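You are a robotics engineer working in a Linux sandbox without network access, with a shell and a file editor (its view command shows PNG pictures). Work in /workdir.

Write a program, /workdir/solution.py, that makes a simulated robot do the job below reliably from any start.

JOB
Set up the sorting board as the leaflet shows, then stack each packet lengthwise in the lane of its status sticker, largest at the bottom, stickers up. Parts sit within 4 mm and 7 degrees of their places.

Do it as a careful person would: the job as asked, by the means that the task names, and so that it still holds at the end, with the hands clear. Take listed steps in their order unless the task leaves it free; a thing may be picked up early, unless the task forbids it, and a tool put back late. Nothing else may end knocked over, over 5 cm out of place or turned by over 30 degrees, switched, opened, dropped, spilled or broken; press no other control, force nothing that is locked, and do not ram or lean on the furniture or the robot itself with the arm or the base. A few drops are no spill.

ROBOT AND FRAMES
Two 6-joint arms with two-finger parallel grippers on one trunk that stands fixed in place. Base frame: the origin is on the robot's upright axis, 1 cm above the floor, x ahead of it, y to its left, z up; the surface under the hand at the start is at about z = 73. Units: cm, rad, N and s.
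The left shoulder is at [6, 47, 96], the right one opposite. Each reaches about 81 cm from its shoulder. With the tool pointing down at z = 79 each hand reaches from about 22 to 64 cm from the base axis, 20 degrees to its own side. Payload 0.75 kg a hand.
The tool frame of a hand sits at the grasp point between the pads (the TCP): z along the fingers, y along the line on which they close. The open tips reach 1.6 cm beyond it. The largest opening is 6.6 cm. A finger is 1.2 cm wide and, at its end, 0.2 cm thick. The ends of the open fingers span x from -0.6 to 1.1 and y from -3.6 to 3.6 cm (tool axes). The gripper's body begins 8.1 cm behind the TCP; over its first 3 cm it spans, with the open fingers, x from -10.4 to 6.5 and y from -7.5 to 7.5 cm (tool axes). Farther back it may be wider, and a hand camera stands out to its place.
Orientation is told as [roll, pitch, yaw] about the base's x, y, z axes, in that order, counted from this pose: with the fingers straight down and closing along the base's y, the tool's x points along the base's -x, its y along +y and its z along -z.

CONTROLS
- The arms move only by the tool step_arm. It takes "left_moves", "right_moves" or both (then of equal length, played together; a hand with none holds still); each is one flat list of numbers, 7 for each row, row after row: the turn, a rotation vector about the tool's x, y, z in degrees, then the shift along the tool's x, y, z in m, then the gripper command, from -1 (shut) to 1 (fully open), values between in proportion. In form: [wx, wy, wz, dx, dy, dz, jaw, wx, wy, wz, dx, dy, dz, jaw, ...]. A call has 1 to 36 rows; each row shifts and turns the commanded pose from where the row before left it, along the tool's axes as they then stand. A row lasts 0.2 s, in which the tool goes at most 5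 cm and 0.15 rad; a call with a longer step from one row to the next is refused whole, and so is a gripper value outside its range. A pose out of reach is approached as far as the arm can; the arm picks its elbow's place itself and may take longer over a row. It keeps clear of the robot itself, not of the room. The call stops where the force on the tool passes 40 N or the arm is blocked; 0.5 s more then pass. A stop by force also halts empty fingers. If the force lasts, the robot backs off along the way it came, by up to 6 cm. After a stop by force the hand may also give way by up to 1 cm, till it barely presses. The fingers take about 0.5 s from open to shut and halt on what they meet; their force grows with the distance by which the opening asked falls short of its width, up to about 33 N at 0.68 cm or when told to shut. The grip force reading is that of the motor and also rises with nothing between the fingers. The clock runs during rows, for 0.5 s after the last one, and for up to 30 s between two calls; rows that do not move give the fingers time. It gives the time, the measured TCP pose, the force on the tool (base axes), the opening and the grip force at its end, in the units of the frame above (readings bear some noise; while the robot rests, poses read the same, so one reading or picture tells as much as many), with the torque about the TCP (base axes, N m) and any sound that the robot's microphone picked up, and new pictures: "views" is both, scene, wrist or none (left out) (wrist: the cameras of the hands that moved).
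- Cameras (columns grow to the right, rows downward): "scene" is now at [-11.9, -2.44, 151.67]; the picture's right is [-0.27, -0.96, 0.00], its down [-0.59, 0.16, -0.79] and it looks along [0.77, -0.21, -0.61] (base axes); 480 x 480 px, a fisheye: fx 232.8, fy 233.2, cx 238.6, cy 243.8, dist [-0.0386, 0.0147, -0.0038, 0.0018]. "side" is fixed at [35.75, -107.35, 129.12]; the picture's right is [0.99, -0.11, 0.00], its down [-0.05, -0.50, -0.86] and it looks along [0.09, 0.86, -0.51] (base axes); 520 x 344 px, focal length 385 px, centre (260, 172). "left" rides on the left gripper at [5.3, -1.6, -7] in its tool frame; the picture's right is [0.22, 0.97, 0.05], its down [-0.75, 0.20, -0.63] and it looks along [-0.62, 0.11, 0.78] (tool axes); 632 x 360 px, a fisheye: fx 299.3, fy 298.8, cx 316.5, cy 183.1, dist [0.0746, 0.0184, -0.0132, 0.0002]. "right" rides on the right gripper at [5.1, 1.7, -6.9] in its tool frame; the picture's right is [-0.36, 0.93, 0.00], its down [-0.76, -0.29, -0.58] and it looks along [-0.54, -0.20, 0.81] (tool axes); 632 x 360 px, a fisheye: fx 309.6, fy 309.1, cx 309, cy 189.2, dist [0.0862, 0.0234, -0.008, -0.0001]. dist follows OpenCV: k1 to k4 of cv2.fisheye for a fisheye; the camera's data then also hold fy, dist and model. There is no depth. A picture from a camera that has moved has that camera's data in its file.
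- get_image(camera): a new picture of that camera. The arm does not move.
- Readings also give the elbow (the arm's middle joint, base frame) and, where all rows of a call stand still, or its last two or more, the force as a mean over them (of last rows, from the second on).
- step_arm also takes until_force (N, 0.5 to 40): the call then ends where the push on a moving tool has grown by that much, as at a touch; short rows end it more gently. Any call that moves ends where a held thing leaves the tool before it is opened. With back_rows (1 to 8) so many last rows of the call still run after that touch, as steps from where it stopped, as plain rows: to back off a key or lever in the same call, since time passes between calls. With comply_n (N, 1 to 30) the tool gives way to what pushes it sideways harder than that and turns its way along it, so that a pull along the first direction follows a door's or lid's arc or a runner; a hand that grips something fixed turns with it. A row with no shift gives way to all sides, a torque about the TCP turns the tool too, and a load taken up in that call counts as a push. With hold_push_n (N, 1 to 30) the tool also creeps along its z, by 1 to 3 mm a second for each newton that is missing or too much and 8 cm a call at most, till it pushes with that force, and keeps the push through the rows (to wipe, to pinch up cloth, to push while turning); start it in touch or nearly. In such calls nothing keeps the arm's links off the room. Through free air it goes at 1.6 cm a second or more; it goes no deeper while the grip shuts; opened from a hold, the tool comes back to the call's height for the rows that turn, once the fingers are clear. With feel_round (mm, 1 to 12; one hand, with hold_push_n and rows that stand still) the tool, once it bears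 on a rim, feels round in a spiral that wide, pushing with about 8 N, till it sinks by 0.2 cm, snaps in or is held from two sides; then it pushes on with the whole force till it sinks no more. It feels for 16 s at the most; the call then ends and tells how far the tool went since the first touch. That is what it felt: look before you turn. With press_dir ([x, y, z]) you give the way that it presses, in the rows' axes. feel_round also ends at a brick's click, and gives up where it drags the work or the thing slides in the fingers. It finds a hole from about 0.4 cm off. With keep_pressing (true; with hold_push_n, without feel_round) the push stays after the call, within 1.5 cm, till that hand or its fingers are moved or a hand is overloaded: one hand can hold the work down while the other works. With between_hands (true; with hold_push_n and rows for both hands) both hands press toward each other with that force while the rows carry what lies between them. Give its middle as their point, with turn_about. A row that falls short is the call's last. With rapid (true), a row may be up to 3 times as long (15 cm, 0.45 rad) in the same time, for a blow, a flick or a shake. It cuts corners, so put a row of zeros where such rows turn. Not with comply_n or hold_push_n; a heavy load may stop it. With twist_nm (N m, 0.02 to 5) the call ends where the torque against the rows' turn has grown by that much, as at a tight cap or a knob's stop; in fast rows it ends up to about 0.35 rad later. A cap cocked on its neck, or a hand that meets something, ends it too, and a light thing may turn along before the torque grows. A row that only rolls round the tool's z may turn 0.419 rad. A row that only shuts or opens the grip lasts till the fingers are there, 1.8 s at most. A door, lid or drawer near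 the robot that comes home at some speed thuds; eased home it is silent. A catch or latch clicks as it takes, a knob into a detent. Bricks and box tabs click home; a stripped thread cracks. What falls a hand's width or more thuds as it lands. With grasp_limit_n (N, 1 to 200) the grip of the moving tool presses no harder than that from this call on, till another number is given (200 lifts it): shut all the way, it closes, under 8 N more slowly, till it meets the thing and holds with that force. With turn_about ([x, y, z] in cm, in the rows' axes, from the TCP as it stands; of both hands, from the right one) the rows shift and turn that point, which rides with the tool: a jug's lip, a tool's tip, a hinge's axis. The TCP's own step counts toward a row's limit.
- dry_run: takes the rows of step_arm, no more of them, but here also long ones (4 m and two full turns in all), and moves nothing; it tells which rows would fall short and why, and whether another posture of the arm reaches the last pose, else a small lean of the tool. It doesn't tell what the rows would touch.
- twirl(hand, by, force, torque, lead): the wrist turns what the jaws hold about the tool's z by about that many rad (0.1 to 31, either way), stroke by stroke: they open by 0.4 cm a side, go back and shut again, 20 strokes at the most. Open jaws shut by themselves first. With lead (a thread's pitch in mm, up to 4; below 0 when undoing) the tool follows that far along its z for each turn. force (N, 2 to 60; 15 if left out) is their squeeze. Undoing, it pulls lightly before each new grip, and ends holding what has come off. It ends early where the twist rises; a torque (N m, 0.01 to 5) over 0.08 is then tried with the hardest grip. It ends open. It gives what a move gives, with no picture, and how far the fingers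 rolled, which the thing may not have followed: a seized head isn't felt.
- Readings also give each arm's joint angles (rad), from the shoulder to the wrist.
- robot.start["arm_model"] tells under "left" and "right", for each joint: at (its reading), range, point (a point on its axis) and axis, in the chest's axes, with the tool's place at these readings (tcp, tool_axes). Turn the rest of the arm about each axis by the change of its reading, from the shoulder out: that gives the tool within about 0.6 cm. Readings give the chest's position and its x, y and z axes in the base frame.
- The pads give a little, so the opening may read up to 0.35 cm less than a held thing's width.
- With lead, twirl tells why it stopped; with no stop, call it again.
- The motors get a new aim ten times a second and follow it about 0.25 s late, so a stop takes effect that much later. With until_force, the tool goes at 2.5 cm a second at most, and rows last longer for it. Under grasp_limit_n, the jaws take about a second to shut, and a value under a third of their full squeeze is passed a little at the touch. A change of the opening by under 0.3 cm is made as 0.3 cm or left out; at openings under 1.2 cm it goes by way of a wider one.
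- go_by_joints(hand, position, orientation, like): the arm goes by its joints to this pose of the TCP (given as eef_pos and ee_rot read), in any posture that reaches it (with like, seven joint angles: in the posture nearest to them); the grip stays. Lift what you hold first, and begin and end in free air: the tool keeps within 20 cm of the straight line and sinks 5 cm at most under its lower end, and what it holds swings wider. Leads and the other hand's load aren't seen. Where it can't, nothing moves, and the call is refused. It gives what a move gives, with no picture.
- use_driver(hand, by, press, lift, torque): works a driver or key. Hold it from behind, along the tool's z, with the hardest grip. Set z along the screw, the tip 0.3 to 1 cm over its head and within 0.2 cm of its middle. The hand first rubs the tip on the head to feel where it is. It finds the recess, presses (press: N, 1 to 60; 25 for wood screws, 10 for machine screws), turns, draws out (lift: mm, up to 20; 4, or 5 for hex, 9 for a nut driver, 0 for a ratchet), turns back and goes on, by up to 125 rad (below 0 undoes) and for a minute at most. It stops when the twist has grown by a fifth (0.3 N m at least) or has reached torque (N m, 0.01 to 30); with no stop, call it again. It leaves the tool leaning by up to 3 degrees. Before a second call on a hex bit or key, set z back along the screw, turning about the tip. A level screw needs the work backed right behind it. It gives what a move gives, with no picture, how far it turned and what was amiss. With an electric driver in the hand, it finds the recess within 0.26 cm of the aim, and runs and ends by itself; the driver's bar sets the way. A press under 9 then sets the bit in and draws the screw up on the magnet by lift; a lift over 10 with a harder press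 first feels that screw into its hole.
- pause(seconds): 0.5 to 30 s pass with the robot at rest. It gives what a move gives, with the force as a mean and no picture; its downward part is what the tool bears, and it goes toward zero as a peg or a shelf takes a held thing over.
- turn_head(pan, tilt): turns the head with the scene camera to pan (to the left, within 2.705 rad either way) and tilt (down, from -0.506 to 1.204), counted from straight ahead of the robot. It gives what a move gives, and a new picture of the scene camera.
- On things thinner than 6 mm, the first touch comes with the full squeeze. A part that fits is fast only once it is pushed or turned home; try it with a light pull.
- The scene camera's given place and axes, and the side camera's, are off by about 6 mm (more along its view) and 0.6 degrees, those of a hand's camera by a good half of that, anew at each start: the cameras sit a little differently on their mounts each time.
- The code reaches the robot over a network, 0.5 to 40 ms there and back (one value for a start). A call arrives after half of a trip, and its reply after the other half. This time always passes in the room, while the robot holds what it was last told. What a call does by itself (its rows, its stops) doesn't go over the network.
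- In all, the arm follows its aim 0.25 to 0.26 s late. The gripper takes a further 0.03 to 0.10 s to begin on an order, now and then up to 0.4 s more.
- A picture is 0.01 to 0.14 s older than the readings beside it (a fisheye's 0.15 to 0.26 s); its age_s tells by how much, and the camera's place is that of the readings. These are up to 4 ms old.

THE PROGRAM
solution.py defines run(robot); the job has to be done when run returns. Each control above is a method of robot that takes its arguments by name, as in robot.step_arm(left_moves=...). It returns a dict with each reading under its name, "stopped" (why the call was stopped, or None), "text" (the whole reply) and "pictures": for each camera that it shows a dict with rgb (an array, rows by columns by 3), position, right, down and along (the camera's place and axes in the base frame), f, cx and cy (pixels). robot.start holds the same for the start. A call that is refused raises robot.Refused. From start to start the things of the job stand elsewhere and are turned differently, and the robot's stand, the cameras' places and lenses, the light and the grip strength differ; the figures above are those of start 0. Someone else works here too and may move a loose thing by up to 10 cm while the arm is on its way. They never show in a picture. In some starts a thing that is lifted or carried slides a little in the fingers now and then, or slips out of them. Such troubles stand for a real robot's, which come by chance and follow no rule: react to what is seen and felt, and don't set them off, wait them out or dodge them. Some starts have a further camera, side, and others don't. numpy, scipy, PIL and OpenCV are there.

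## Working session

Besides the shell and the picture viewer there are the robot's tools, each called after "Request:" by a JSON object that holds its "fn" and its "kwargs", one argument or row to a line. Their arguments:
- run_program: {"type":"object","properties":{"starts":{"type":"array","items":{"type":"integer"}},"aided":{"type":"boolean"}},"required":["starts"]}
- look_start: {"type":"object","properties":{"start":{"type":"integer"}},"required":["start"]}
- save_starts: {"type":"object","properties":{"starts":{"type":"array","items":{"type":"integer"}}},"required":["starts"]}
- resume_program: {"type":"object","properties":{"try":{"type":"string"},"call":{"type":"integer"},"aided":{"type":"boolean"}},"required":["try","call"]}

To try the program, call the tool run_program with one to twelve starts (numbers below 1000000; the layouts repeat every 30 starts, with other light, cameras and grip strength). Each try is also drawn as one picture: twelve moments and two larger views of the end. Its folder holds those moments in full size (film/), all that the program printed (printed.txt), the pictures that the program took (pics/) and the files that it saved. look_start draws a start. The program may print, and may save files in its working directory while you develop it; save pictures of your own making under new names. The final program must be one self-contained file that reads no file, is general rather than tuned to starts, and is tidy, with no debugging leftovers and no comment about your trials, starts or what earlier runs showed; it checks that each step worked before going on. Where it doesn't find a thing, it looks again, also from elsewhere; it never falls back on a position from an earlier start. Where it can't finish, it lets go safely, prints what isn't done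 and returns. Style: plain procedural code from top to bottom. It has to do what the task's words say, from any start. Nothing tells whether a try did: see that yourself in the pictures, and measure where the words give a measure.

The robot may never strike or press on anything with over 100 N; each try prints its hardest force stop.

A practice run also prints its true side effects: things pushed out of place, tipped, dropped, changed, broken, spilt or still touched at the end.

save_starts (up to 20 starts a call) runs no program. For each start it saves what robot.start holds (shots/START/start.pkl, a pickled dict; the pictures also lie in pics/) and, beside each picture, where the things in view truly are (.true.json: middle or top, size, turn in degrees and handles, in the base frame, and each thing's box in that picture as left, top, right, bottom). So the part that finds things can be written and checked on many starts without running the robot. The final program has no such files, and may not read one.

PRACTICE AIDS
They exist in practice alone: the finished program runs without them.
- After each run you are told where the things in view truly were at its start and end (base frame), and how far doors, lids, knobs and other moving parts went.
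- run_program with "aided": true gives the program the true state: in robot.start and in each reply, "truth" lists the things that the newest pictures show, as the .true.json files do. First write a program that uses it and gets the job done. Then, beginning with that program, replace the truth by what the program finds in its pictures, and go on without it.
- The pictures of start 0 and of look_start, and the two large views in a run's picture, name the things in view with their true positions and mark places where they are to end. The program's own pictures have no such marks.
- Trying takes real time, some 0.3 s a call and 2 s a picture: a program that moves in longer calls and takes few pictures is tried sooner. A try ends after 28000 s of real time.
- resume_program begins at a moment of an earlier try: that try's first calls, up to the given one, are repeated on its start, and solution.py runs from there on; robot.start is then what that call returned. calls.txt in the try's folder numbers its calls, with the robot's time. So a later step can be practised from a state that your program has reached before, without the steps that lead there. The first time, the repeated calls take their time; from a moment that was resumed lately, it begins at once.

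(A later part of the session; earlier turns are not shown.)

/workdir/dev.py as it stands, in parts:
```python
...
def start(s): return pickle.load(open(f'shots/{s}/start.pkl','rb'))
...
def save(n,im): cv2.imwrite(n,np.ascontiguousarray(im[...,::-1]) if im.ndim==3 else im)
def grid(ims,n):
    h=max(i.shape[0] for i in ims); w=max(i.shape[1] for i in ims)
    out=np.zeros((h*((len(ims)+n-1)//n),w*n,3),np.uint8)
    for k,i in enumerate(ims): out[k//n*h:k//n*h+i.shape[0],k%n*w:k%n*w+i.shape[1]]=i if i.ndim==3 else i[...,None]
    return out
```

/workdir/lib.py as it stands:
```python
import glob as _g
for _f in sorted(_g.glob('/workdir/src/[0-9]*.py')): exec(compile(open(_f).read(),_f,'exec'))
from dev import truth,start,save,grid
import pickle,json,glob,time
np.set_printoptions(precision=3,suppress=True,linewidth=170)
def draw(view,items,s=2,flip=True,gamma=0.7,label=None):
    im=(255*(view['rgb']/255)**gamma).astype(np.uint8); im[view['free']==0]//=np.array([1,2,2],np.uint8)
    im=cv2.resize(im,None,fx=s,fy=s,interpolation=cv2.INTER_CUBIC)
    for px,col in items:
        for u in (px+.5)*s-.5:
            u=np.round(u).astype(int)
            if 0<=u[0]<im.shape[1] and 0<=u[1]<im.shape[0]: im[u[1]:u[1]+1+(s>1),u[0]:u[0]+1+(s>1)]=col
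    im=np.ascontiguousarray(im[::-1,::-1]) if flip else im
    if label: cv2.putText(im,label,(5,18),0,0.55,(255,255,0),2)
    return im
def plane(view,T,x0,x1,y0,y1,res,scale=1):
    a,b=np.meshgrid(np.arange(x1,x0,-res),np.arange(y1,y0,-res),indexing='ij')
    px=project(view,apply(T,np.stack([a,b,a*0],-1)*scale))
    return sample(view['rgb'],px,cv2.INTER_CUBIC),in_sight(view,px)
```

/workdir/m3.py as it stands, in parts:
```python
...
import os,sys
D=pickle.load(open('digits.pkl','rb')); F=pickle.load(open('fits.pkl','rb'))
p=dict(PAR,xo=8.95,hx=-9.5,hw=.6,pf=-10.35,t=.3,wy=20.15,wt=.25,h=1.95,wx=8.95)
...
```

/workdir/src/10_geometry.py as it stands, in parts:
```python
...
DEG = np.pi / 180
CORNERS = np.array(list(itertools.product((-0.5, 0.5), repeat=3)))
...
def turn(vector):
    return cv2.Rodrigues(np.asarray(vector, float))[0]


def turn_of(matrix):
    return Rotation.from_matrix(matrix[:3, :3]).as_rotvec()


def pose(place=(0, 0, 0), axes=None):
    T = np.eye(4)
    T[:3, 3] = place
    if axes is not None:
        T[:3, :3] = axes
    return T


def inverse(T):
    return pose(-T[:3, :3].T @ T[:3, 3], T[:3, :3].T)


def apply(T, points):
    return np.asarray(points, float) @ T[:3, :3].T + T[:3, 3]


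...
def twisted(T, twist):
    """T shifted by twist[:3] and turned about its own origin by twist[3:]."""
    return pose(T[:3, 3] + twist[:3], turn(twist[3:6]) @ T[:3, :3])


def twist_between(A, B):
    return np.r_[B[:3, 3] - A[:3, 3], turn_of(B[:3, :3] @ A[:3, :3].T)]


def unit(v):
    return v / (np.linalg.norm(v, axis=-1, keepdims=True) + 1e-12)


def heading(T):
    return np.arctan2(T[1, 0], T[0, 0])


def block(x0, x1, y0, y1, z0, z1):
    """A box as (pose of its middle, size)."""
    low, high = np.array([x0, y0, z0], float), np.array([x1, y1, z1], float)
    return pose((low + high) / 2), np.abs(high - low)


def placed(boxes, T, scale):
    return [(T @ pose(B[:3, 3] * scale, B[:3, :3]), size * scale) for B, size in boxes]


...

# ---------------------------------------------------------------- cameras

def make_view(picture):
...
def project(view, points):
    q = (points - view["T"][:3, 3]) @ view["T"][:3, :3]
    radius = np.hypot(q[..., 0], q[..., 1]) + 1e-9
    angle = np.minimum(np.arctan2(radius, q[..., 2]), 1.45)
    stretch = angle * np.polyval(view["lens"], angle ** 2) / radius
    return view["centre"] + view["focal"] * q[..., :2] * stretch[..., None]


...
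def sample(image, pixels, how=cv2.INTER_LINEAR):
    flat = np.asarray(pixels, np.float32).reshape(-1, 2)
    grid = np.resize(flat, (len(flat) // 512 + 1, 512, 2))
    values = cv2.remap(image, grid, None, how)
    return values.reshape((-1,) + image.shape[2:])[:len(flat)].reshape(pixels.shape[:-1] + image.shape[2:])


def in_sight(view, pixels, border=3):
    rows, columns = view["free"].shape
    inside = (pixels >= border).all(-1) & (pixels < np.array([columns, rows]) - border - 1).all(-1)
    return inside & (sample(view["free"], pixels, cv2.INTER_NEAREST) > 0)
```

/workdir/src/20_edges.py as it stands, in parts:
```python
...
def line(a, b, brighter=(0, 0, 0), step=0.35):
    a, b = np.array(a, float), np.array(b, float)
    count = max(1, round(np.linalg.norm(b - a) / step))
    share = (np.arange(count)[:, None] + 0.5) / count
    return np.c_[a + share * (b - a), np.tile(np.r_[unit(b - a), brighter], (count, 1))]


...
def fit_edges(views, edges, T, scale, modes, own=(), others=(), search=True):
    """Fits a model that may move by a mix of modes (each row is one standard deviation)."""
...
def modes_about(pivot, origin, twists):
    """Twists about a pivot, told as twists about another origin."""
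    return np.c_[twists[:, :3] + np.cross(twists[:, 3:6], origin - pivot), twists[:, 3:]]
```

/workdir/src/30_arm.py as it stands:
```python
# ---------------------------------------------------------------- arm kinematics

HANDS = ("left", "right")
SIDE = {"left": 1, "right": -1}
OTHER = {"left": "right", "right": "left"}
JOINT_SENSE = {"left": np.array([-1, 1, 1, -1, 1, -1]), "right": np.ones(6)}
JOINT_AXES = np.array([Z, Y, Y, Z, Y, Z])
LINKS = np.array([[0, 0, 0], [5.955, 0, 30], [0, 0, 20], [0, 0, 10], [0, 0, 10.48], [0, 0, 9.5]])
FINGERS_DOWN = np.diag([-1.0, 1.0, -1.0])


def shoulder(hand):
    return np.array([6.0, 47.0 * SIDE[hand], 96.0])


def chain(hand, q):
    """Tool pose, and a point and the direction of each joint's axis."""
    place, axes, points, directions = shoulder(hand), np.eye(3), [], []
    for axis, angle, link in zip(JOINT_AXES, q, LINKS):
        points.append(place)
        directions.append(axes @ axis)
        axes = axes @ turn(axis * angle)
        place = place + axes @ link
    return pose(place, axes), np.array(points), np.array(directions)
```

View /workdir/v/a.png

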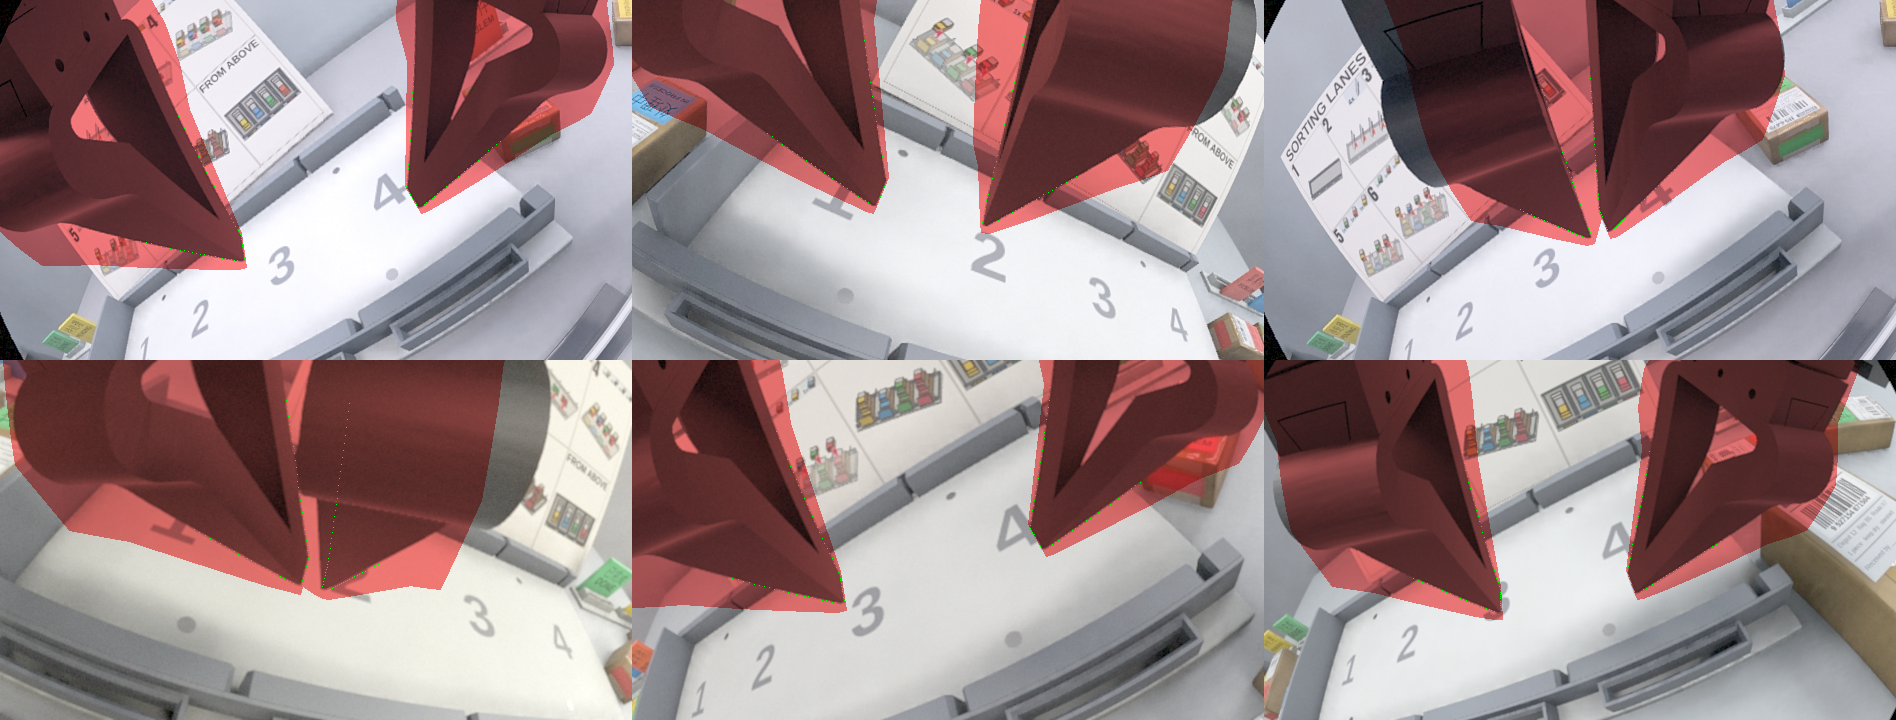

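```bash
cd /workdir
cat >> src/10_geometry.py <<'E'
E
python3 - <<'E'
s=open('src/10_geometry.py').read()
s=s.replace('''# ---------------------------------------------------------------- cameras
''','''def corners(box):
    return apply(box[0], CORNERS * box[1])


def gaps(pieces, boxes):
    """Distance (a lower bound; negative in overlap) of each convex piece of 8 corners from each box."""
    frames, half = np.array([b[0] for b in boxes]), np.array([b[1] for b in boxes]) / 2
    local = (pieces[:, None] - frames[:, None, :3, 3]) @ frames[:, :3, :3]
    gap = (np.maximum(local.min(2), -local.max(2)) - half).max(2)
    piece, box = np.nonzero(gap < 2.5)
    near = local[piece, box]
    sides = near[:, [4, 2, 1, 3, 5, 7]] - near[:, [0, 0, 0, 2, 4, 6]]
    axes = np.concatenate([np.cross(sides[:, [0, 0, 0, 1, 1]], sides[:, [1, 2, 3, 2, 4]])]
                          + [np.cross(sides, axis) for axis in (X, Y, Z)], 1)
    axes = unit(axes + 1e-7)
    spans = axes @ near.transpose(0, 2, 1)
    apart = np.maximum(spans.min(2), -spans.max(2)) - (np.abs(axes) * half[box, None]).sum(2)
    gap[piece, box] = np.maximum(gap[piece, box], apart.max(1))
    return gap


# ---------------------------------------------------------------- cameras
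''')
open('src/10_geometry.py','w').write(s)
import pickle,numpy as np,textwrap
D=pickle.load(open('digits.pkl','rb'))
t=''
for y,polys in zip((15,5,-5,-15),D):
    for p in polys:
        t+=textwrap.fill('(%d, %s),'%(y,[int(round(v*100)) for v in p.ravel()]),116,initial_indent='    ',subsequent_indent='          ')+'\n'
open('src/25_models.py','w').write('''# ---------------------------------------------------------------- the kit
# All sizes are those of a kit of scale 1. The board's frame lies in the middle of its floor,
# x along the lanes and away from the signs, y to the left.

LANES = (15.0, 5.0, -5.0, -15.0)
SLOTS = (10.0, 0.0, -10.0, -20.0)
PLATE, RAIL_TOP, POCKET_X, POCKET_TOP = 0.6, 1.95, -9.87, 1.37
BOARD_BOXES = ([block(-10.65, 9.2, -21.5, 21.5, -PLATE, 0), block(-8, 8, 20.02, 20.6, 0, 4.1)]
               + [block(8 * s, 9.2 * s, -21.5, 21.5, 0, RAIL_TOP) for s in (1, -1)]
               + [block(-10.5, -9.2, y - 3.58, y + 3.58, 0, POCKET_TOP) for y in LANES])
# Outlines of the lane numbers: the lane's y, then x and y of each corner in 0.01 cm.
NUMERALS = (
'''+t+''')


def board_edges():
    edges = []
    for lane, outline in NUMERALS:
        points = np.pad(np.reshape(outline, (-1, 2)) / 100, ((0, 0), (0, 1))) + lane * Y
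        edges += [line(a, b, np.cross(b - a, Z)) for a, b in zip(points, np.roll(points, -1, 0))]
    for s in (1, -1):
        inner, outer = 7.99 * s, 9.195 * s
        for y in SLOTS:
            edges += [line((inner, y + 0.7, 0), (inner, y + 9.3, 0), (-s, 0, -1), 0.45)]
            edges += [line((x, y + 0.7, RAIL_TOP), (x, y + 9.3, RAIL_TOP), step=0.45) for x in (inner, outer)]
            edges += [line((8.15 * s, y + 0.39 * e, RAIL_TOP), (8.85 * s, y + 0.39 * e, RAIL_TOP), e * Y, 0.2)
                      for e in (1, -1)]
        for y in (21.49, -21.49):
            edges += [line((inner, y, RAIL_TOP), (outer, y, RAIL_TOP))]
            edges += [line((x, y, 0.2), (x, y, 1.8)) for x in (inner, outer)]
        edges += [line((inner, y, 2.2), (inner, y, 3.9)) for y in (20.02, 20.6)]
    edges += [line((-7, 20.02, 0), (7, 20.02, 0), (0, -1, -1), 0.45), line((-7, -21.42, 0), (7, -21.42, 0), step=0.6)]
    edges += [line((-7.5, y, 4.1), (7.5, y, 4.1), step=0.6) for y in (20.02, 20.6)]
    edges += [line((-10.65, -21, -PLATE), (-10.65, 21, -PLATE), (-1, 0, -1), 1.0)]
    edges += [line((-9.2, y - 1, 0), (-9.2, y + 1, 0), (-1, 0, -1)) for y in SLOTS[:3]]
    for y in LANES:
        for x, z, brighter in ((-10.5, 0.02, -X - Z), (-10.5, POCKET_TOP, X + Z), (-9.26, POCKET_TOP, -X)):
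            edges += [line((x, y - 3.3, z), (x, y + 3.3, z), brighter, 0.45)]
        for e in (1, -1):
            edges += [line((-10.4, y + 3.58 * e, 0), (-9.4, y + 3.58 * e, 0), (0, e, -1)),
                      line((-10.5, y + 3.58 * e, 0.1), (-10.5, y + 3.58 * e, 1.3))]
    return np.concatenate(edges)


BOARD_EDGES = board_edges()


''')
E
cat >> src/30_arm.py <<'E'


def solve(hand, T):
    """Joint angles (elbow up) for one or many tool poses."""
    wrist = T[..., :3, 3] - 19.98 * T[..., :3, 2] - shoulder(hand)
    upper, crank = np.hypot(5.955, 30), np.arctan2(5.955, 30)
    bend = np.arccos(np.clip(((wrist ** 2).sum(-1) - upper ** 2 - 900) / (60 * upper), -1, 1))
    waist = np.arctan2(wrist[..., 1], wrist[..., 0])
    lift = (np.arctan2(np.hypot(wrist[..., 0], wrist[..., 1]), wrist[..., 2])
            - np.arctan2(30 * np.sin(bend), upper + 30 * np.cos(bend)) - crank)
    forearm = Rotation.from_euler("ZY", np.stack([waist, lift + bend + crank], -1)).as_matrix()
    M = np.swapaxes(forearm, -1, -2) @ T[..., :3, :3]
    return np.stack([waist, lift, bend + crank, np.arctan2(M[..., 1, 2], M[..., 0, 2]),
                     np.arccos(np.clip(M[..., 2, 2], -1, 1)), np.arctan2(M[..., 2, 1], -M[..., 2, 0])], -1)


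def reachable(arm, T, spare=0.0):
    q = solve(arm["hand"], T) - arm["offsets"]
    return ((q > JOINT_LOW + spare * JOINT_SPARE) & (q < JOINT_HIGH - spare * JOINT_SPARE)).all(-1)


def lag(q, direction):
    """Where the joints rest relative to their aims after moving in a direction (0: mid-friction)."""
    elbow, forearm = 30.6 * np.sin(q[1] + 0.196), 30 * np.sin(q[1] + q[2])
    lever = elbow + 0.55 * forearm
    middle = np.array([0, 0.555 * lever + 4.1, 0.265 * forearm - 0.7, 0, 0, 0])
    friction = np.array([3.5, 0.335 * lever + 8.7, 0.095 * forearm + 4.8, 3.2, 4.0, 3.4])
    return (middle - direction * friction) / 1000


# ---------------------------------------------------------------- the gripper's shape
# Sections of a finger: z, x from and to, y from and to (counted outward from the opening).
FINGER = ((1.6, -0.17, 0.81, 0, 0.22), (-2.6, -1.66, 1.68, 0.41, 2.05), (-3.6, -2.0, 2.45, 0.5, 2.45),
          (-4.4, -2.3, 2.85, 0.58, 2.8), (-5.4, -2.5, 2.8, 0.68, 3.0), (-8.1, -2.0, 2.0, 0.7, 3.3))
PINCH = np.array([0.3, 0, 1.1])


def frustum(a, b, side=1, outward=0.0):
    return np.array([(s[1 + i], side * (outward + s[3 + j]), s[0]) for i in (0, 1) for j in (0, 1) for s in (a, b)])


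def finger_pieces(opening):
    return np.array([frustum(a, b, side, opening / 2) for a, b in zip(FINGER, FINGER[1:]) for side in (1, -1)])


def gripper_pieces(arm, opening):
    """Convex pieces in the tool's frame: fingers, rail, wrist, bracket, camera and its stalk."""
    x, y, z = arm["camera"][:3, 3]
    boxes = [block(-2.4, 2.4, -7.5, 7.5, -12, -8.1), block(-3.2, 3.2, -3.8, 3.8, -22, -12),
             block(-10.4, -2.4, -2.8, 2.8, -14.5, -8.1), (arm["camera"] @ pose(-0.7 * Z), np.full(3, 1.8)),
             block(2, x, y - 0.5, y + 0.5, z - 1.5, z)]
    return np.concatenate([finger_pieces(opening), [corners(b) for b in boxes]])


def finger_edges(opening):
    edges = []
    for s in (1, -1):
        y = s * opening / 2
        edges += [line((-0.17, y, 1.6), (-1.8, y + 0.45 * s, -3), -X, 0.2),
                  line((-0.17, y, 1.6), (0.81, y, 1.6), Z, 0.1),
                  line((0.81, y + 0.22 * s, 1.6), (1.54, y + 1.78 * s, -2), s * Y, 0.2)]
    return np.concatenate(edges)


def blank_out(view, pieces, spare):
    """Marks the picture of convex pieces as not to be used."""
    share = np.linspace(0, 1, 5)[:, None, None]
    for piece in pieces:
        points = np.concatenate([piece + share * (piece[np.arange(8) ^ bit] - piece) for bit in (1, 2, 4)])
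        cv2.fillConvexPoly(view["free"], cv2.convexHull(project(view, points.reshape(-1, 3)).astype(np.int32)), 0)
    view["free"] = cv2.erode(view["free"], np.ones((2 * spare + 1,) * 2))


E
sed -i 's/^FINGERS_DOWN = .*/JOINT_LOW = np.array([-1.7, -1.0, 0.4, -2.0, 0.2, -3.0])\nJOINT_HIGH = np.array([1.7, 1.2, 2.7, 2.0, 2.15, 3.0])\nJOINT_SPARE = np.array([0.02, 0.025, 0.08, 0.05, 0.05, 0.08])\nFINGERS_DOWN = np.diag([-1.0, 1.0, -1.0])\nWIDE = 6.6/' src/30_arm.py
cat > src/40_motion.py <<'E'
# ---------------------------------------------------------------- moving

def read_pose(world, hand):
    reading = world["reading"]
    return pose(reading[hand + "_eef_pos"],
                Rotation.from_euler("xyz", reading[hand + "_ee_rot"]).as_matrix() @ FINGERS_DOWN)


def make_arm(world, hand):
    lens = make_view(world["reading"]["pictures"][hand])
    camera = inverse(read_pose(world, hand)) @ lens["T"]
    return {"hand": hand, "offsets": np.zeros(6), "mounted": camera, "camera": camera, "lens": lens,
            "aim": read_pose(world, hand), "aim_known": False, "jaw": WIDE, "held": None, "grip": None}


def joints(world, arm):
    return solve(arm["hand"], read_pose(world, arm["hand"])) + arm["offsets"]


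def tool(world, arm):
    return chain(arm["hand"], joints(world, arm))[0]


def opening(world, arm):
    return world["reading"][arm["hand"] + "_opening"]


def reset_aim(world, arm):
    """In free air: gives the arm a known commanded pose, where it stands."""
    q = joints(world, arm) - arm["offsets"]
    aim = chain(arm["hand"], q - lag(q, 0))[0]
    angles = Rotation.from_matrix(aim[:3, :3] @ FINGERS_DOWN).as_euler("xyz")
    try:
        world["reading"] = world["robot"].go_by_joints(
            hand=arm["hand"], position=aim[:3, 3].tolist(), orientation=angles.tolist(),
            like=list(world["reading"][arm["hand"] + "_joint angles"]))
    except world["robot"].Refused:
        return
    arm["aim"], arm["aim_known"] = aim, not world["reading"]["stopped"]


def play(world, arm, aims, rest=0, **options):
    """Sends commanded poses as rows. Tells whether the call ran to its end."""
    hand, jaw, rows = arm["hand"], float(np.clip(2 * arm["jaw"] / WIDE - 1, -1, 1)), []
    for aim in aims:
        first, whole = arm["aim"], twist_between(arm["aim"], aim)
        count = int(max(np.linalg.norm(whole[:3]) / 4.8, np.linalg.norm(whole[3:]) / 0.145)) + 1
        for i in range(1, count + 1):
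            step = inverse(arm["aim"]) @ twisted(first, whole * i / count)
            rows.append([*(turn_of(step) / DEG).tolist(), *(step[:3, 3] / 100).tolist(), jaw])
            arm["aim"] = twisted(first, whole * i / count)
    rows += [[0, 0, 0, 0, 0, 0, jaw]] * rest
    for i in range(0, len(rows), 36):
        world["reading"] = world["robot"].step_arm(**{hand + "_moves": sum(rows[i:i + 36], [])}, **options)
        if world["reading"]["stopped"]:
            arm["aim"], arm["aim_known"] = read_pose(world, hand), False
            return False
    return True


def follow(world, arm, path, rest=0, **options):
    """Moves through true joint angles, aiming ahead of each joint by its friction."""
    before = joints(world, arm) - arm["offsets"]
    aims, direction = [], np.zeros(6)
    for q in np.array(path) - arm["offsets"]:
        moving = np.abs(q - before) > 0.0007
        turned = np.where(moving, np.sign(q - before), direction)
        if not aims and len(path) > 1:
            aims.append(before - lag(before, 0.7 * turned))
        aims.append(q - lag(q, turned))
        before, direction = np.where(moving, q, before), turned
    return play(world, arm, [chain(arm["hand"], q)[0] for q in aims], rest, **options)


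def straight(arm, first, last, step):
    whole = twist_between(first, last)
    count = int(max(np.linalg.norm(whole[:3]), 20 * np.linalg.norm(whole[3:])) / step) + 1
    path = solve(arm["hand"], np.array([twisted(first, whole * (i + 1) / count) for i in range(count)]))
    return list(np.clip(path, JOINT_LOW - 0.08 + arm["offsets"], JOINT_HIGH + 0.015 + arm["offsets"]))


def glide(world, arm, goal, step=1.0, rest=0):
    return follow(world, arm, straight(arm, tool(world, arm), goal, step), rest)


def settle(world, arm, goal, points, tolerance, tries=5):
    """Corrects until the given points of the tool lie within the tolerance (x, y, z) of their goal."""
    for attempt in range(tries + 1):
        if (np.abs(apply(goal, points) - apply(tool(world, arm), points)) < tolerance).all():
            return True
        if attempt == tries or not glide(world, arm, goal):
            return False


def set_jaws(world, arm, width, **options):
    arm["jaw"] = width
    return play(world, arm, [], 2, **options)


def load_pieces(world, arm, width):
    """The gripper with what it holds, in the tool's frame."""
    boxes = placed(arm["held"]["boxes"], arm["grip"], world["scale"]) if arm["held"] else []
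    return np.concatenate([gripper_pieces(arm, width)] + [corners(b)[None] for b in boxes])


def arm_boxes(world, arm):
    T, points, _ = chain(arm["hand"], joints(world, arm))
    boxes = placed([block(-3, 7, -6, 6, -8, 1.6), block(-10.4, 7, -7.5, 7.5, -15, -8), block(-4, 4, -4, 4, -24, -15)],
                   T, 1)
    for a, b in ((points[1], points[2]), (points[2], points[4])):
        along = unit(b - a)
        across = unit(np.cross(Z, points[4] - points[1]))
        boxes.append((pose((a + b) / 2, np.c_[along, across, np.cross(along, across)]), np.array([38.0, 10, 10])))
    return boxes


def kit_boxes(world, without=None):
    boxes = placed(BOARD_BOXES, world["board"], world["scale"])
    for part in world["parts"]:
        if part is not without and part["T"] is not None:
            boxes += placed(part["boxes"], part["T"], world["scale"])
    return boxes


def table_height(world):
    return world["board"][2, 3] - PLATE * world["scale"]


def obstacles(world, without=None):
    """The kit, the table, the leaflet's slope and the robot's own platform."""
    leaflet = world["board"] @ pose((9.6 * world["scale"], 0, 0), turn(LEAFLET_LEAN * Y)) @ pose((5, 0, 16))
    clutter = 0 if world["surveyed"] else 8
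    return kit_boxes(world, without) + [block(10, 120, -120, 120, 60, table_height(world) + clutter),
                                        (leaflet, np.array([10.0, 50, 32])), block(-30, 17, -62, 62, 70, 85)]


def route(world, arm, goal):
    """A path in the joints to the goal: the direct one, or the lowest raised one that keeps clear."""
    hand, first, last = arm["hand"], joints(world, arm), solve(arm["hand"], goal)
    boxes = obstacles(world, arm["held"]) + arm_boxes(world, world["arms"][OTHER[hand]])
    pieces = load_pieces(world, arm, max(opening(world, arm), arm["jaw"]))
    options = []
    for rise, fold in ((0, 0), (0.05, 0), (0.1, 0), (0.16, 0), (0.25, 0), (0.35, 0.15), (0.55, 0.3), (0.8, 0.6)):
        stops = [first, last]
        if rise:
            stops[1:1] = [q + [0, -rise, fold, 0, min(rise - fold, 2.05 - q[4]), 0] for q in stops]
        path = [first]
        for a, b in zip(stops, stops[1:]):
            poses = [chain(hand, a + (b - a) * s)[0] for s in np.linspace(0, 1, 5)]
            steps = np.array([twist_between(A, B) for A, B in zip(poses, poses[1:])])
            count = int(np.maximum(np.linalg.norm(steps[:, :3], axis=1) / 2.2,
                                   np.linalg.norm(steps[:, 3:], axis=1) / 0.09).sum()) + 2
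            path += [a + (b - a) * s * s * (3 - 2 * s) for s in np.arange(1, count + 1) / count]
        clear = np.array([gaps(apply(chain(hand, q)[0], pieces), boxes).min() for q in path])
        options.append((clear.min(), -rise, path[1:]))
        if clear.min() > min(1.8, clear[0] - 0.15, clear[-1] - 0.15):
            return path[1:]
    return max(options, key=lambda option: option[:2])[2]


def travel(world, arm, goal):
    if not arm["aim_known"]:
        reset_aim(world, arm)
    return follow(world, arm, route(world, arm, goal), 1)


def park(world, arm):
    goal = pose((32, 62 * SIDE[arm["hand"]], 104), FINGERS_DOWN)
    if np.linalg.norm(tool(world, arm)[:3, 3] - goal[:3, 3]) > 5:
        travel(world, arm, goal)


E
cat > src/50_calibrate.py <<'E'
# ---------------------------------------------------------------- looking and calibrating

LEAFLET_LEAN = 30 * DEG
SIGHT = np.array([-0.37, 0, 0.93])


def hand_view(world, arm):
    view = make_view(world["robot"].get_image(camera=arm["hand"])["pictures"][arm["hand"]])
    view.update(hand=arm["hand"], read=joints(world, arm) - arm["offsets"], opening=opening(world, arm))
    return locate_view(arm, view)


def locate_view(arm, view):
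    view["T"], view["free"] = arm["camera"], np.ones_like(view["free"])
    blank_out(view, finger_pieces(view["opening"]), 3)
    view["T"] = chain(arm["hand"], view["read"] + arm["offsets"])[0] @ arm["camera"]
    return view


def head_view(world, pan, tilt):
    world["reading"] = world["robot"].turn_head(pan=pan, tilt=tilt)
    world["reading"] = world["robot"].pause(seconds=0.5)
    return make_view(world["robot"].get_image(camera="scene")["pictures"]["scene"])


def find_board(view):
    """Fits the board in a picture of the head: a bright floor between two dark rails."""
    x, y = np.meshgrid(np.arange(20, 95, 0.5), np.arange(-75, 75, 0.5), indexing="ij")
    grey = np.log(sample(view["rgb"], project(view, np.stack([x, y, 0 * x + 75], -1))).min(-1) + 10)
    a, b = np.meshgrid(np.arange(-20, 20.1, 0.5), np.arange(-26, 26.1, 0.5), indexing="ij")
    guesses = []
    for yaw in np.arange(-21, 22, 3) * DEG:
        along, across = np.abs(a * np.cos(yaw) + b * np.sin(yaw)), np.abs(b * np.cos(yaw) - a * np.sin(yaw))
        floor, rails = (along < 6.5) & (across < 20), (np.abs(along - 9) < 1) & (across < 21)
        score = cv2.filter2D(grey, -1, floor / floor.sum() - rails / rails.sum())
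        i = np.argmax(score)
        guesses.append((score.flat[i], pose((x.flat[i], y.flat[i], 74.5), turn(yaw * Z))))
    guesses.sort(key=lambda guess: -guess[0])
    modes = np.diag([0.8, 1.5, 0, 0, 0, 0.03, 0.035])[[0, 1, 5, 6]]
    fits = [fit_edges([view], BOARD_EDGES, T, 0.985, modes, BOARD_BOXES) for _, T in guesses[:3]]
    return max(fits, key=lambda fit: fit["support"])


def viewpoints(arm, targets, distances, count, lean=35):
    """Tool poses in reach from which the hand's camera sees one of the targets past the fingers."""
    random = np.random.default_rng(1)
    angles = random.uniform([-180, -lean, -0.7 * lean], [180, 0.5 * lean, 0.7 * lean], (count, 3))
    poses = np.tile(np.eye(4), (count, 1, 1))
    poses[:, :3, :3] = Rotation.from_euler("ZYX", angles, degrees=True).as_matrix() @ FINGERS_DOWN
    ahead = arm["camera"][:3, 3] + random.uniform(*distances, (count, 1)) * SIGHT
    poses[:, :3, 3] = targets[random.integers(len(targets), size=count)] - np.einsum("nij,nj->ni", poses[:, :3, :3], ahead)
    return poses[reachable(arm, poses, 2)]


def is_clear(arm, T, boxes, margin):
    return gaps(apply(T, gripper_pieces(arm, WIDE)), boxes).min() > margin


def imagined_view(arm, T):
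    return {**arm["lens"], "T": T @ arm["camera"]}


def in_order(world, arm, poses):
    """The poses as a short tour."""
    here, left, tour = joints(world, arm), list(poses), []
    while left:
        tour.append(left.pop(np.argmin(np.abs(solve(arm["hand"], np.array(left)) - here) @ [2, 1, 1, 1, 1, 1])))
        here = solve(arm["hand"], tour[-1])
    return tour


def fit_board_in_view(world, view, shift, angle):
    """Fits the board as if the hand, and not the board, were off by about that much."""
    board = world["board"]
    modes = modes_about(view["T"][:3, 3] + 5 * Z, board[:3, 3], np.diag([shift] * 3 + [angle] * 3))
    return fit_edges([view], BOARD_EDGES, board, world["scale"], modes, BOARD_BOXES,
                     kit_boxes(world)[len(BOARD_BOXES):])


def sighting(view, fit, floor):
    """A fit, kept as a pose relative to the camera with a weight for its errors."""
    spread = np.linalg.inv(fit["information"][:6, :6] / 4 + 1e-3 * np.eye(6))
    noise = modes_about(view["T"][:3, 3], fit["T"][:3, 3], np.diag(floor))
    axes = np.kron(np.eye(2), view["T"][:3, :3])
    return {"hand": view["hand"], "read": view["read"], "seen": inverse(view["T"]) @ fit["T"], "scale": fit["scale"],
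            "weight": np.linalg.cholesky(np.linalg.inv(spread + noise.T @ noise)).T @ axes}


def calibrate(world):
    """Solves for the board's pose and scale, the joints' offsets and the cameras' mounts."""
    spread = np.r_[2, 2, 1, 0.04, 0.03, ([0.012] * 3 + [0.06] * 3 + [0.4] * 3 + [0.005] * 3) * 2]
    first, first_scale = world["first_board"]

    def unpack(mix):
        x = mix * spread
        arms = {hand: (y[:6], twisted(world["arms"][hand]["mounted"], y[6:])) for hand, y in zip(HANDS, (x[5:17], x[17:]))}
        return twisted(first, np.r_[x[:3], 0, 0, x[3]]), first_scale + x[4], arms

    def errors(mix):
        board, scale, arms = unpack(mix)
        out = []
        for s in world["sightings"]:
            offsets, camera = arms[s["hand"]]
            expected = inverse(camera)
            if s["read"] is not None:
                expected = expected @ inverse(chain(s["hand"], s["read"] + offsets)[0]) @ board
                expected[:3, 3] *= s["scale"] / scale
            out.append(s["weight"] @ twist_between(s["seen"], expected))
        return np.array(out)

    mix = world["calibration"]
    for limit in (30, 8, 3, 3, 3):
        error = errors(mix)
        weight = np.repeat(1 / (1 + (error ** 2).sum(1) / limit ** 2), 6)
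        rate = np.array([(errors(mix + 1e-4 * e) - error).ravel() / 1e-4 for e in np.eye(len(mix))])
        mix = mix - np.linalg.solve((rate * weight) @ rate.T + np.eye(len(mix)), (rate * weight) @ error.ravel() + mix)
    world["calibration"] = mix
    world["board"], world["scale"], arms = unpack(mix)
    for hand in HANDS:
        world["arms"][hand]["offsets"], world["arms"][hand]["camera"] = arms[hand]
    return np.linalg.norm(errors(mix), axis=1)


def sight_fingers(world, arm, views):
    """Measures the camera's place in the hand on the open fingers, in the mean of some pictures."""
    mean = {**views[0], "T": arm["camera"], "rgb": np.mean([v["rgb"] for v in views], 0), "slopes": {}, "read": None,
            "free": np.ones_like(views[0]["free"])}
    fit = fit_edges([mean], finger_edges(WIDE), pose(), 1, 0.4 * np.eye(6)[:3])
    if fit["support"] > 0.6:
        world["sightings"] = [s for s in world["sightings"] if s["hand"] != arm["hand"] or s["read"] is not None]
        world["sightings"].append(sighting(mean, fit, [0.01] * 3 + [0.001] * 3))
        calibrate(world)
    arm["lens"].update(T=arm["camera"], free=np.ones_like(mean["free"]))
    blank_out(arm["lens"], finger_pieces(WIDE), 6)


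def calibrate_arm(world, arm):
    """Looks at the board from postures that differ as much as they can. Gives the views."""
    targets = apply(world["board"], [(-2, y, 0) for y in range(-15, 16, 3)])
    poses = viewpoints(arm, targets, (21, 34), 2500, 45)[:300]
    boxes = obstacles(world)
    poses = poses[[is_clear(arm, T, boxes, 3) for T in poses]]
    postures = solve(arm["hand"], poses) * [2.5, 1, 1, 1.5, 1.5, 0.6]
    nearest = np.linalg.norm(postures - np.median(postures, 0), axis=1)
    index, nearest, views, good = nearest.argmin(), np.full(len(poses), np.inf), [], 0
    for _ in range(16):
        travel(world, arm, poses[index])
        views.append(hand_view(world, arm))
        if good < 2:
            sight_fingers(world, arm, views)
        view = locate_view(arm, views[-1])
        fit = fit_board_in_view(world, view, *((0.4, 0.02) if good > 2 else (0.9, 0.055)))
        if fit["support"] > 0.55 and fit["count"] > 150:
            world["sightings"].append(sighting(view, fit, [0.02] * 3 + [0.001] * 3))
            misfit = calibrate(world)
            good = sum(m < 5 for m, s in zip(misfit, world["sightings"]) if s["hand"] == arm["hand"]) - 1
        if good >= 9:
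            break
        nearest = np.minimum(nearest, np.linalg.norm(postures - postures[index], axis=1))
        index = nearest.argmax()
    sight_fingers(world, arm, views)
    return views if good >= 5 else []


def survey(world, arm, spots, times, most):
    """Takes pictures until the hand's camera has seen each spot that many times."""
    poses = viewpoints(arm, spots, (27, 40), 1500, 30)[:350]
    boxes = obstacles(world)
    poses = poses[[is_clear(arm, T, boxes, 3) for T in poses]]
    sees = []
    for T in poses:
        view = imagined_view(arm, T)
        ray = view["T"][:3, 3] - spots
        sees.append(in_sight(view, project(view, spots), 10) & (unit(ray)[:, 2] > 0.6))
    wanted, chosen, fresh = np.full(len(spots), float(times)), [], np.ones(len(poses))
    while len(poses) and len(chosen) < most and (np.dot(sees, wanted) * fresh).max() > 0.01 * len(spots):
        index = np.argmax(np.dot(sees, wanted ** 2) * fresh)
        chosen.append(poses[index])
        wanted = np.maximum(wanted - sees[index], 0)
        fresh *= np.linalg.norm((poses - poses[index])[:, :3] @ arm["camera"][:, 3], axis=1) > 7
    views = []
    for T in in_order(world, arm, chosen):
        travel(world, arm, T)
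        views.append(hand_view(world, arm))
    return views


def survey_table(world):
    spots = apply(world["board"], [(x, y, 2) for x in range(-30, 25, 3) for y in range(-57, 58, 3)
                                   if abs(y) > 20 or x < 10])
    views = []
    for hand, arm in world["arms"].items():
        park(world, world["arms"][OTHER[hand]])
        views += survey(world, arm, spots[spots[:, 1] * SIDE[hand] > -2], 4, 12)
    return views


def get_bearings(world):
    """Finds the board and calibrates both arms on it. Tells whether that worked."""
    for arm in world["arms"].values():
        park(world, arm)
    for pan, tilt in ((0, 0.9), (0.3, 0.8), (-0.3, 1.0)):
        fit = find_board(head_view(world, pan, tilt))
        if fit["support"] > 0.4:
            break
    else:
        return False
    world["board"], world["scale"] = world["first_board"] = fit["T"], fit["scale"]
    for arm in sorted(world["arms"].values(), key=lambda arm: -SIDE[arm["hand"]] * fit["T"][1, 3]):
        if not calibrate_arm(world, arm):
            return False
        park(world, arm)
    return True


def make_world(robot):
    world = {"robot": robot, "reading": robot.start, "board": pose((55, 0, 75)), "scale": 1.0, "parts": [],
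             "surveyed": False, "sightings": [], "calibration": np.zeros(29)}
    world["arms"] = {hand: make_arm(world, hand) for hand in HANDS}
    return world


E
cat > build.sh <<'E'
cd /workdir; cat src/[0-9]*.py $1 > solution.py; python3 -c "import solution"
E
cat > dbg1.py <<'E'
import pickle,time
def slim(v): return {**v,'rgb':v['rgb'].astype(np.uint8),'slopes':{}}
def run(robot):
    global fit_board_in_view
    o=open('o.txt','w'); f0=fit_board_in_view; cv=[]
    def fit_board_in_view(w,v,*a):
        f=f0(w,v,*a); print(v['hand'][0],'%.2f/%d'%(f['support'],f['count']),end=' ',file=o); cv.append(v); return f
    w=make_world(robot); ok=get_bearings(w)
    print('\n',ok,calibrate(w).round(1),w['board'][:3,3].round(2),w['scale'],table_height(w),time.process_time(),file=o)
    views=survey_table(w)
    for a in w['arms'].values(): park(w,a)
    head=head_view(w,0,.9)
    arm=w['arms']['left' if w['board'][1,3]>8 else 'right']; leaf=[]
    P=viewpoints(arm,apply(w['board'],[(15,-6,8)]),(24,32),3000,70); P=P[np.argsort(-(P[:,:3,:3]@SIGHT)@[.8,0,-.6]-.3*P[:,1,1])]
    for T in [T for T in P[:30] if is_clear(arm,T,obstacles(w),2)][:2]: travel(w,arm,T); leaf.append(hand_view(w,arm))
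    del w['robot']; w['reading'].pop('pictures',0)
    pickle.dump(dict(w=w,views=[slim(v) for v in views],head=slim(head),leaf=[slim(v) for v in leaf],cal=[slim(locate_view(w['arms'][v['hand']],v)) for v in cv]),open('log.pkl','wb')); o.close()
E
sh build.sh dbg1.py; python3 - <<'E'
from lib import *
for s in range(30):
    f=find_board(make_view(start(s)['pictures']['scene'])); print(s,f['T'][:2,3].round(1),'%.1f %.2f %.2f'%(heading(f['T'])/DEG,f['scale'],f['support']),end=' | ')
E
df -h /workdir | tail -1
```

```text
0 [ 55.6 -13.5] 6.6 0.98 0.51 | 1 [54.3 -3.1] 0.1 0.97 0.52 | 2 [ 54.3 -26.8] -0.2 1.00 0.49 | 3 [61.8 -3. ] -1.2 1.01 0.49 | 4 [55.3 -6.1] -6.0 1.05 0.56 | 5 [53.2  5.1] -0.1 1.06 0.53 | 6 [ 53.8 -16.7] 1.6 1.05 0.49 | 7 [ 56.4 -21.6] -0.0 1.05 0.55 | 8 [ 61.6 -11.2] 5.3 1.04 0.50 | 9 [55.7  1.1] 3.0 1.05 0.51 | 10 [54.2 -3.3] -6.2 0.98 0.52 | 11 [57.4 -6.2] 2.6 1.02 0.48 | 12 [ 52.  -18.2] 2.1 0.99 0.53 | 13 [ 57.3 -18.9] -6.8 0.95 0.50 | 14 [56.1 -1.3] 2.6 0.94 0.47 | 15 [ 53.6 -22.4] 3.3 0.98 0.54 | 16 [56.8 13. ] 4.6 1.05 0.45 | 17 [ 57.2 -13. ] 2.5 0.95 0.50 | 18 [54.4 -5.7] -7.2 0.95 0.51 | 19 [51.7 -7.4] -3.5 0.96 0.50 | 20 [55.4 -8.6] 2.1 1.02 0.52 | 21 [60.1 -6.1] -3.2 1.00 0.47 | 22 [51.7 -6.1] -5.8 0.96 0.50 | 23 [53.4 -5.6] -3.2 0.98 0.52 | 24 [ 49.2 -16.3] -4.9 0.96 0.52 | 25 [56.1 -7.2] 4.2 1.01 0.53 | 26 [ 54.7 -19.8] -0.7 1.03 0.56 | 27 [ 51.5 -25.7] -2.9 0.99 0.53 | 28 [55.8 -4.9] -8.4 0.98 0.36 | 29 [ 53.6 -16.8] 4.2 0.94 0.52 | /dev/vda        252G  2.1G   80G   3% /
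```

Request:
{"fn": "run_program", "kwargs": {
  "starts": [2,8]
}}

```text
start 2: the program ran to its end; ended at 302 s after 111 calls; force stops 0; side effects: none; picture: runs/007_start2/film.png
truly, at the start (base frame, cm): short lane divider middle [31.0, -16.0, 75.6], turned -177.0 degrees; short lane divider middle [29.2, -36.9, 75.6], turned 0.0 degrees; short lane divider middle [38.6, -15.2, 75.6], turned 6.0 degrees; short lane divider middle [39.3, -34.2, 75.6], turned 2.0 degrees; yellow lane sign middle [61.0, 14.3, 76.5], turned 89.0 degrees; blue lane sign middle [58.8, -55.9, 76.5], turned -92.0 degrees; green lane sign middle [60.0, 4.2, 76.5], turned 90.0 degrees; red lane sign middle [59.7, -66.8, 76.5], turned -90.0 degrees; large done packet middle [33.1, 20.7, 75.3], turned -94.0 degrees; large problem packet middle [32.6, -1.3, 75.5], turned -101.0 degrees; large in process packet middle [34.8, -50.1, 75.4], turned 89.0 degrees; large pending packet middle [35.4, -69.8, 75.2], turned -80.0 degrees; medium pending packet middle [34.5, 7.8, 74.8], turned -100.0 degrees; medium problem packet middle [46.7, 10.1, 75.1], turned 110.0 degrees; medium done packet middle [31.2, -59.4, 74.9], turned -88.0 degrees; small in process packet middle [51.5, 22.1, 74.6], turned -59.0 degrees
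truly, at the end (base frame, cm): short lane divider middle [31.0, -16.0, 75.6], turned -177.0 degrees; short lane divider middle [29.2, -36.9, 75.6], turned 0.0 degrees; short lane divider middle [38.6, -15.2, 75.6], turned 6.0 degrees; short lane divider middle [39.3, -34.2, 75.6], turned 2.0 degrees; yellow lane sign middle [61.0, 14.3, 76.5], turned 89.0 degrees; blue lane sign middle [58.8, -55.9, 76.5], turned -92.0 degrees; green lane sign middle [60.0, 4.2, 76.5], turned 90.0 degrees; red lane sign middle [59.7, -66.8, 76.5], turned -90.0 degrees; large done packet middle [33.1, 20.7, 75.3], turned -94.0 degrees; large problem packet middle [32.6, -1.3, 75.5], turned -101.0 degrees; large in process packet middle [34.8, -50.1, 75.4], turned 89.0 degrees; large pending packet middle [35.4, -69.8, 75.2], turned -80.0 degrees; medium pending packet middle [34.5, 7.8, 74.8], turned -100.0 degrees; medium problem packet middle [46.7, 10.1, 75.1], turned 110.0 degrees; medium done packet middle [31.2, -59.4, 74.9], turned -88.0 degrees; small in process packet middle [51.5, 22.1, 74.6], turned -59.0 degrees

start 8: the program ran to its end; ended at 253 s after 108 calls; force stops 0; side effects: none; picture: runs/007_start8/film.png
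truly, at the start (base frame, cm): short lane divider middle [36.9, -4.0, 75.7], turned -168.0 degrees; short lane divider middle [41.9, -22.8, 75.7], turned -3.0 degrees; short lane divider middle [44.5, -3.7, 75.7], turned -1.0 degrees; short lane divider middle [49.3, -22.8, 75.7], turned -4.0 degrees; yellow lane sign middle [72.8, -40.8, 76.6], turned -89.0 degrees; blue lane sign middle [69.5, 19.4, 76.6], turned 92.0 degrees; green lane sign middle [67.3, 30.4, 76.6], turned -85.0 degrees; red lane sign middle [74.0, -51.5, 76.6], turned 97.0 degrees; large done packet middle [39.6, 32.0, 75.4], turned -107.0 degrees; large problem packet middle [41.7, 10.9, 75.6], turned -87.0 degrees; large in process packet middle [41.5, 20.3, 75.5], turned -82.0 degrees; large pending packet middle [49.4, -56.8, 75.3], turned -101.0 degrees; medium pending packet middle [50.6, -38.8, 74.9], turned 57.0 degrees; medium problem packet middle [59.5, 14.1, 75.2], turned 99.0 degrees; medium done packet middle [51.4, -49.7, 75.0], turned -103.0 degrees; small in process packet middle [59.3, 34.3, 74.6], turned -95.0 degrees
truly, at the end (base frame, cm): short lane divider middle [36.9, -4.0, 75.7], turned -168.0 degrees; short lane divider middle [41.9, -22.8, 75.7], turned -3.0 degrees; short lane divider middle [44.5, -3.7, 75.7], turned -1.0 degrees; short lane divider middle [49.3, -22.8, 75.7], turned -4.0 degrees; yellow lane sign middle [72.8, -40.8, 76.6], turned -89.0 degrees; blue lane sign middle [69.5, 19.4, 76.6], turned 92.0 degrees; green lane sign middle [67.3, 30.4, 76.6], turned -85.0 degrees; red lane sign middle [74.0, -51.5, 76.6], turned 97.0 degrees; large done packet middle [39.6, 32.0, 75.4], turned -107.0 degrees; large problem packet middle [41.7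, 10.9, 75.6], turned -87.0 degrees; large in process packet middle [41.5, 20.3, 75.5], turned -82.0 degrees; large pending packet middle [49.4, -56.8, 75.3], turned -101.0 degrees; medium pending packet middle [50.6, -38.8, 74.9], turned 57.0 degrees; medium problem packet middle [59.5, 14.1, 75.2], turned 99.0 degrees; medium done packet middle [51.4, -49.7, 75.0], turned -103.0 degrees; small in process packet middle [59.3, 34.3, 74.6], turned -95.0 degrees
```

```bash
cd /workdir
cat runs/007*/o.txt; python3 - <<'E'
from lib import *
import warnings; warnings.simplefilter('ignore')
ims=[]
for s in (2,8):
    d=pickle.load(open(f'runs/007_start{s}/log.pkl','rb')); w=d['w']; st=[]
    for v in d['views']:
        v['rgb']=v['rgb'].astype(np.float32); im,ok=plane(v,w['board']@pose((0,0,3.6)),-33,25,-60,60,.16); im[~ok]=np.nan; st.append(im)
    ims.append(np.nan_to_num(np.clip(np.nanmean(st,0),0,255)).astype(np.uint8)); n=np.isfinite(st).sum(0); ims.append(np.clip(n*25,0,255).astype(np.uint8)); print(len(st))
ims+=[pickle.load(open(f'runs/007_start{s}/log.pkl','rb'))['leaf'][0]['rgb'][::-1,::-1] for s in (2,8)]
save('v/a.png',grid(ims,2))
E
```

```text
r 0.70/774 r 0.78/667 r 0.79/486 r 0.67/861 r 0.71/675 r 0.78/902 r 0.85/625 r 0.68/514 r 0.81/593 r 0.79/604 l 0.83/605 l 0.64/855 l 0.76/770 l 0.81/372 l 0.84/467 l 0.73/578 l 0.65/691 l 0.73/366 l 0.77/536 
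 True [2.3 5.4 1.6 3.3 1.7 1.9 2.2 3.4 3.5 1.9 1.  0.5 1.9 1.  1.2 1.  1.2 1.4
 0.8 1.1 0.9] [ 50.64 -26.36  74.07] 0.9755822022833716 73.4842797198021 10.071963481
r 0.87/720 r 0.73/892 r 0.81/771 r 0.74/695 r 0.79/921 r 0.40/809 r 0.76/544 r 0.73/988 r 0.78/508 r 0.80/499 l 0.85/726 l 0.80/786 l 0.78/658 l 0.84/588 l 0.83/423 l 0.82/762 l 0.86/550 l 0.89/501 l 0.84/867 
 True [1.8 2.5 1.3 1.2 2.8 2.6 2.2 1.  0.9 0.7 1.8 2.3 1.7 2.9 2.1 4.5 3.  2.
 2.6 1.1] [63.08 -9.93 73.83] 1.0464276297844568 73.19744053788827 9.408693789
22
24
```

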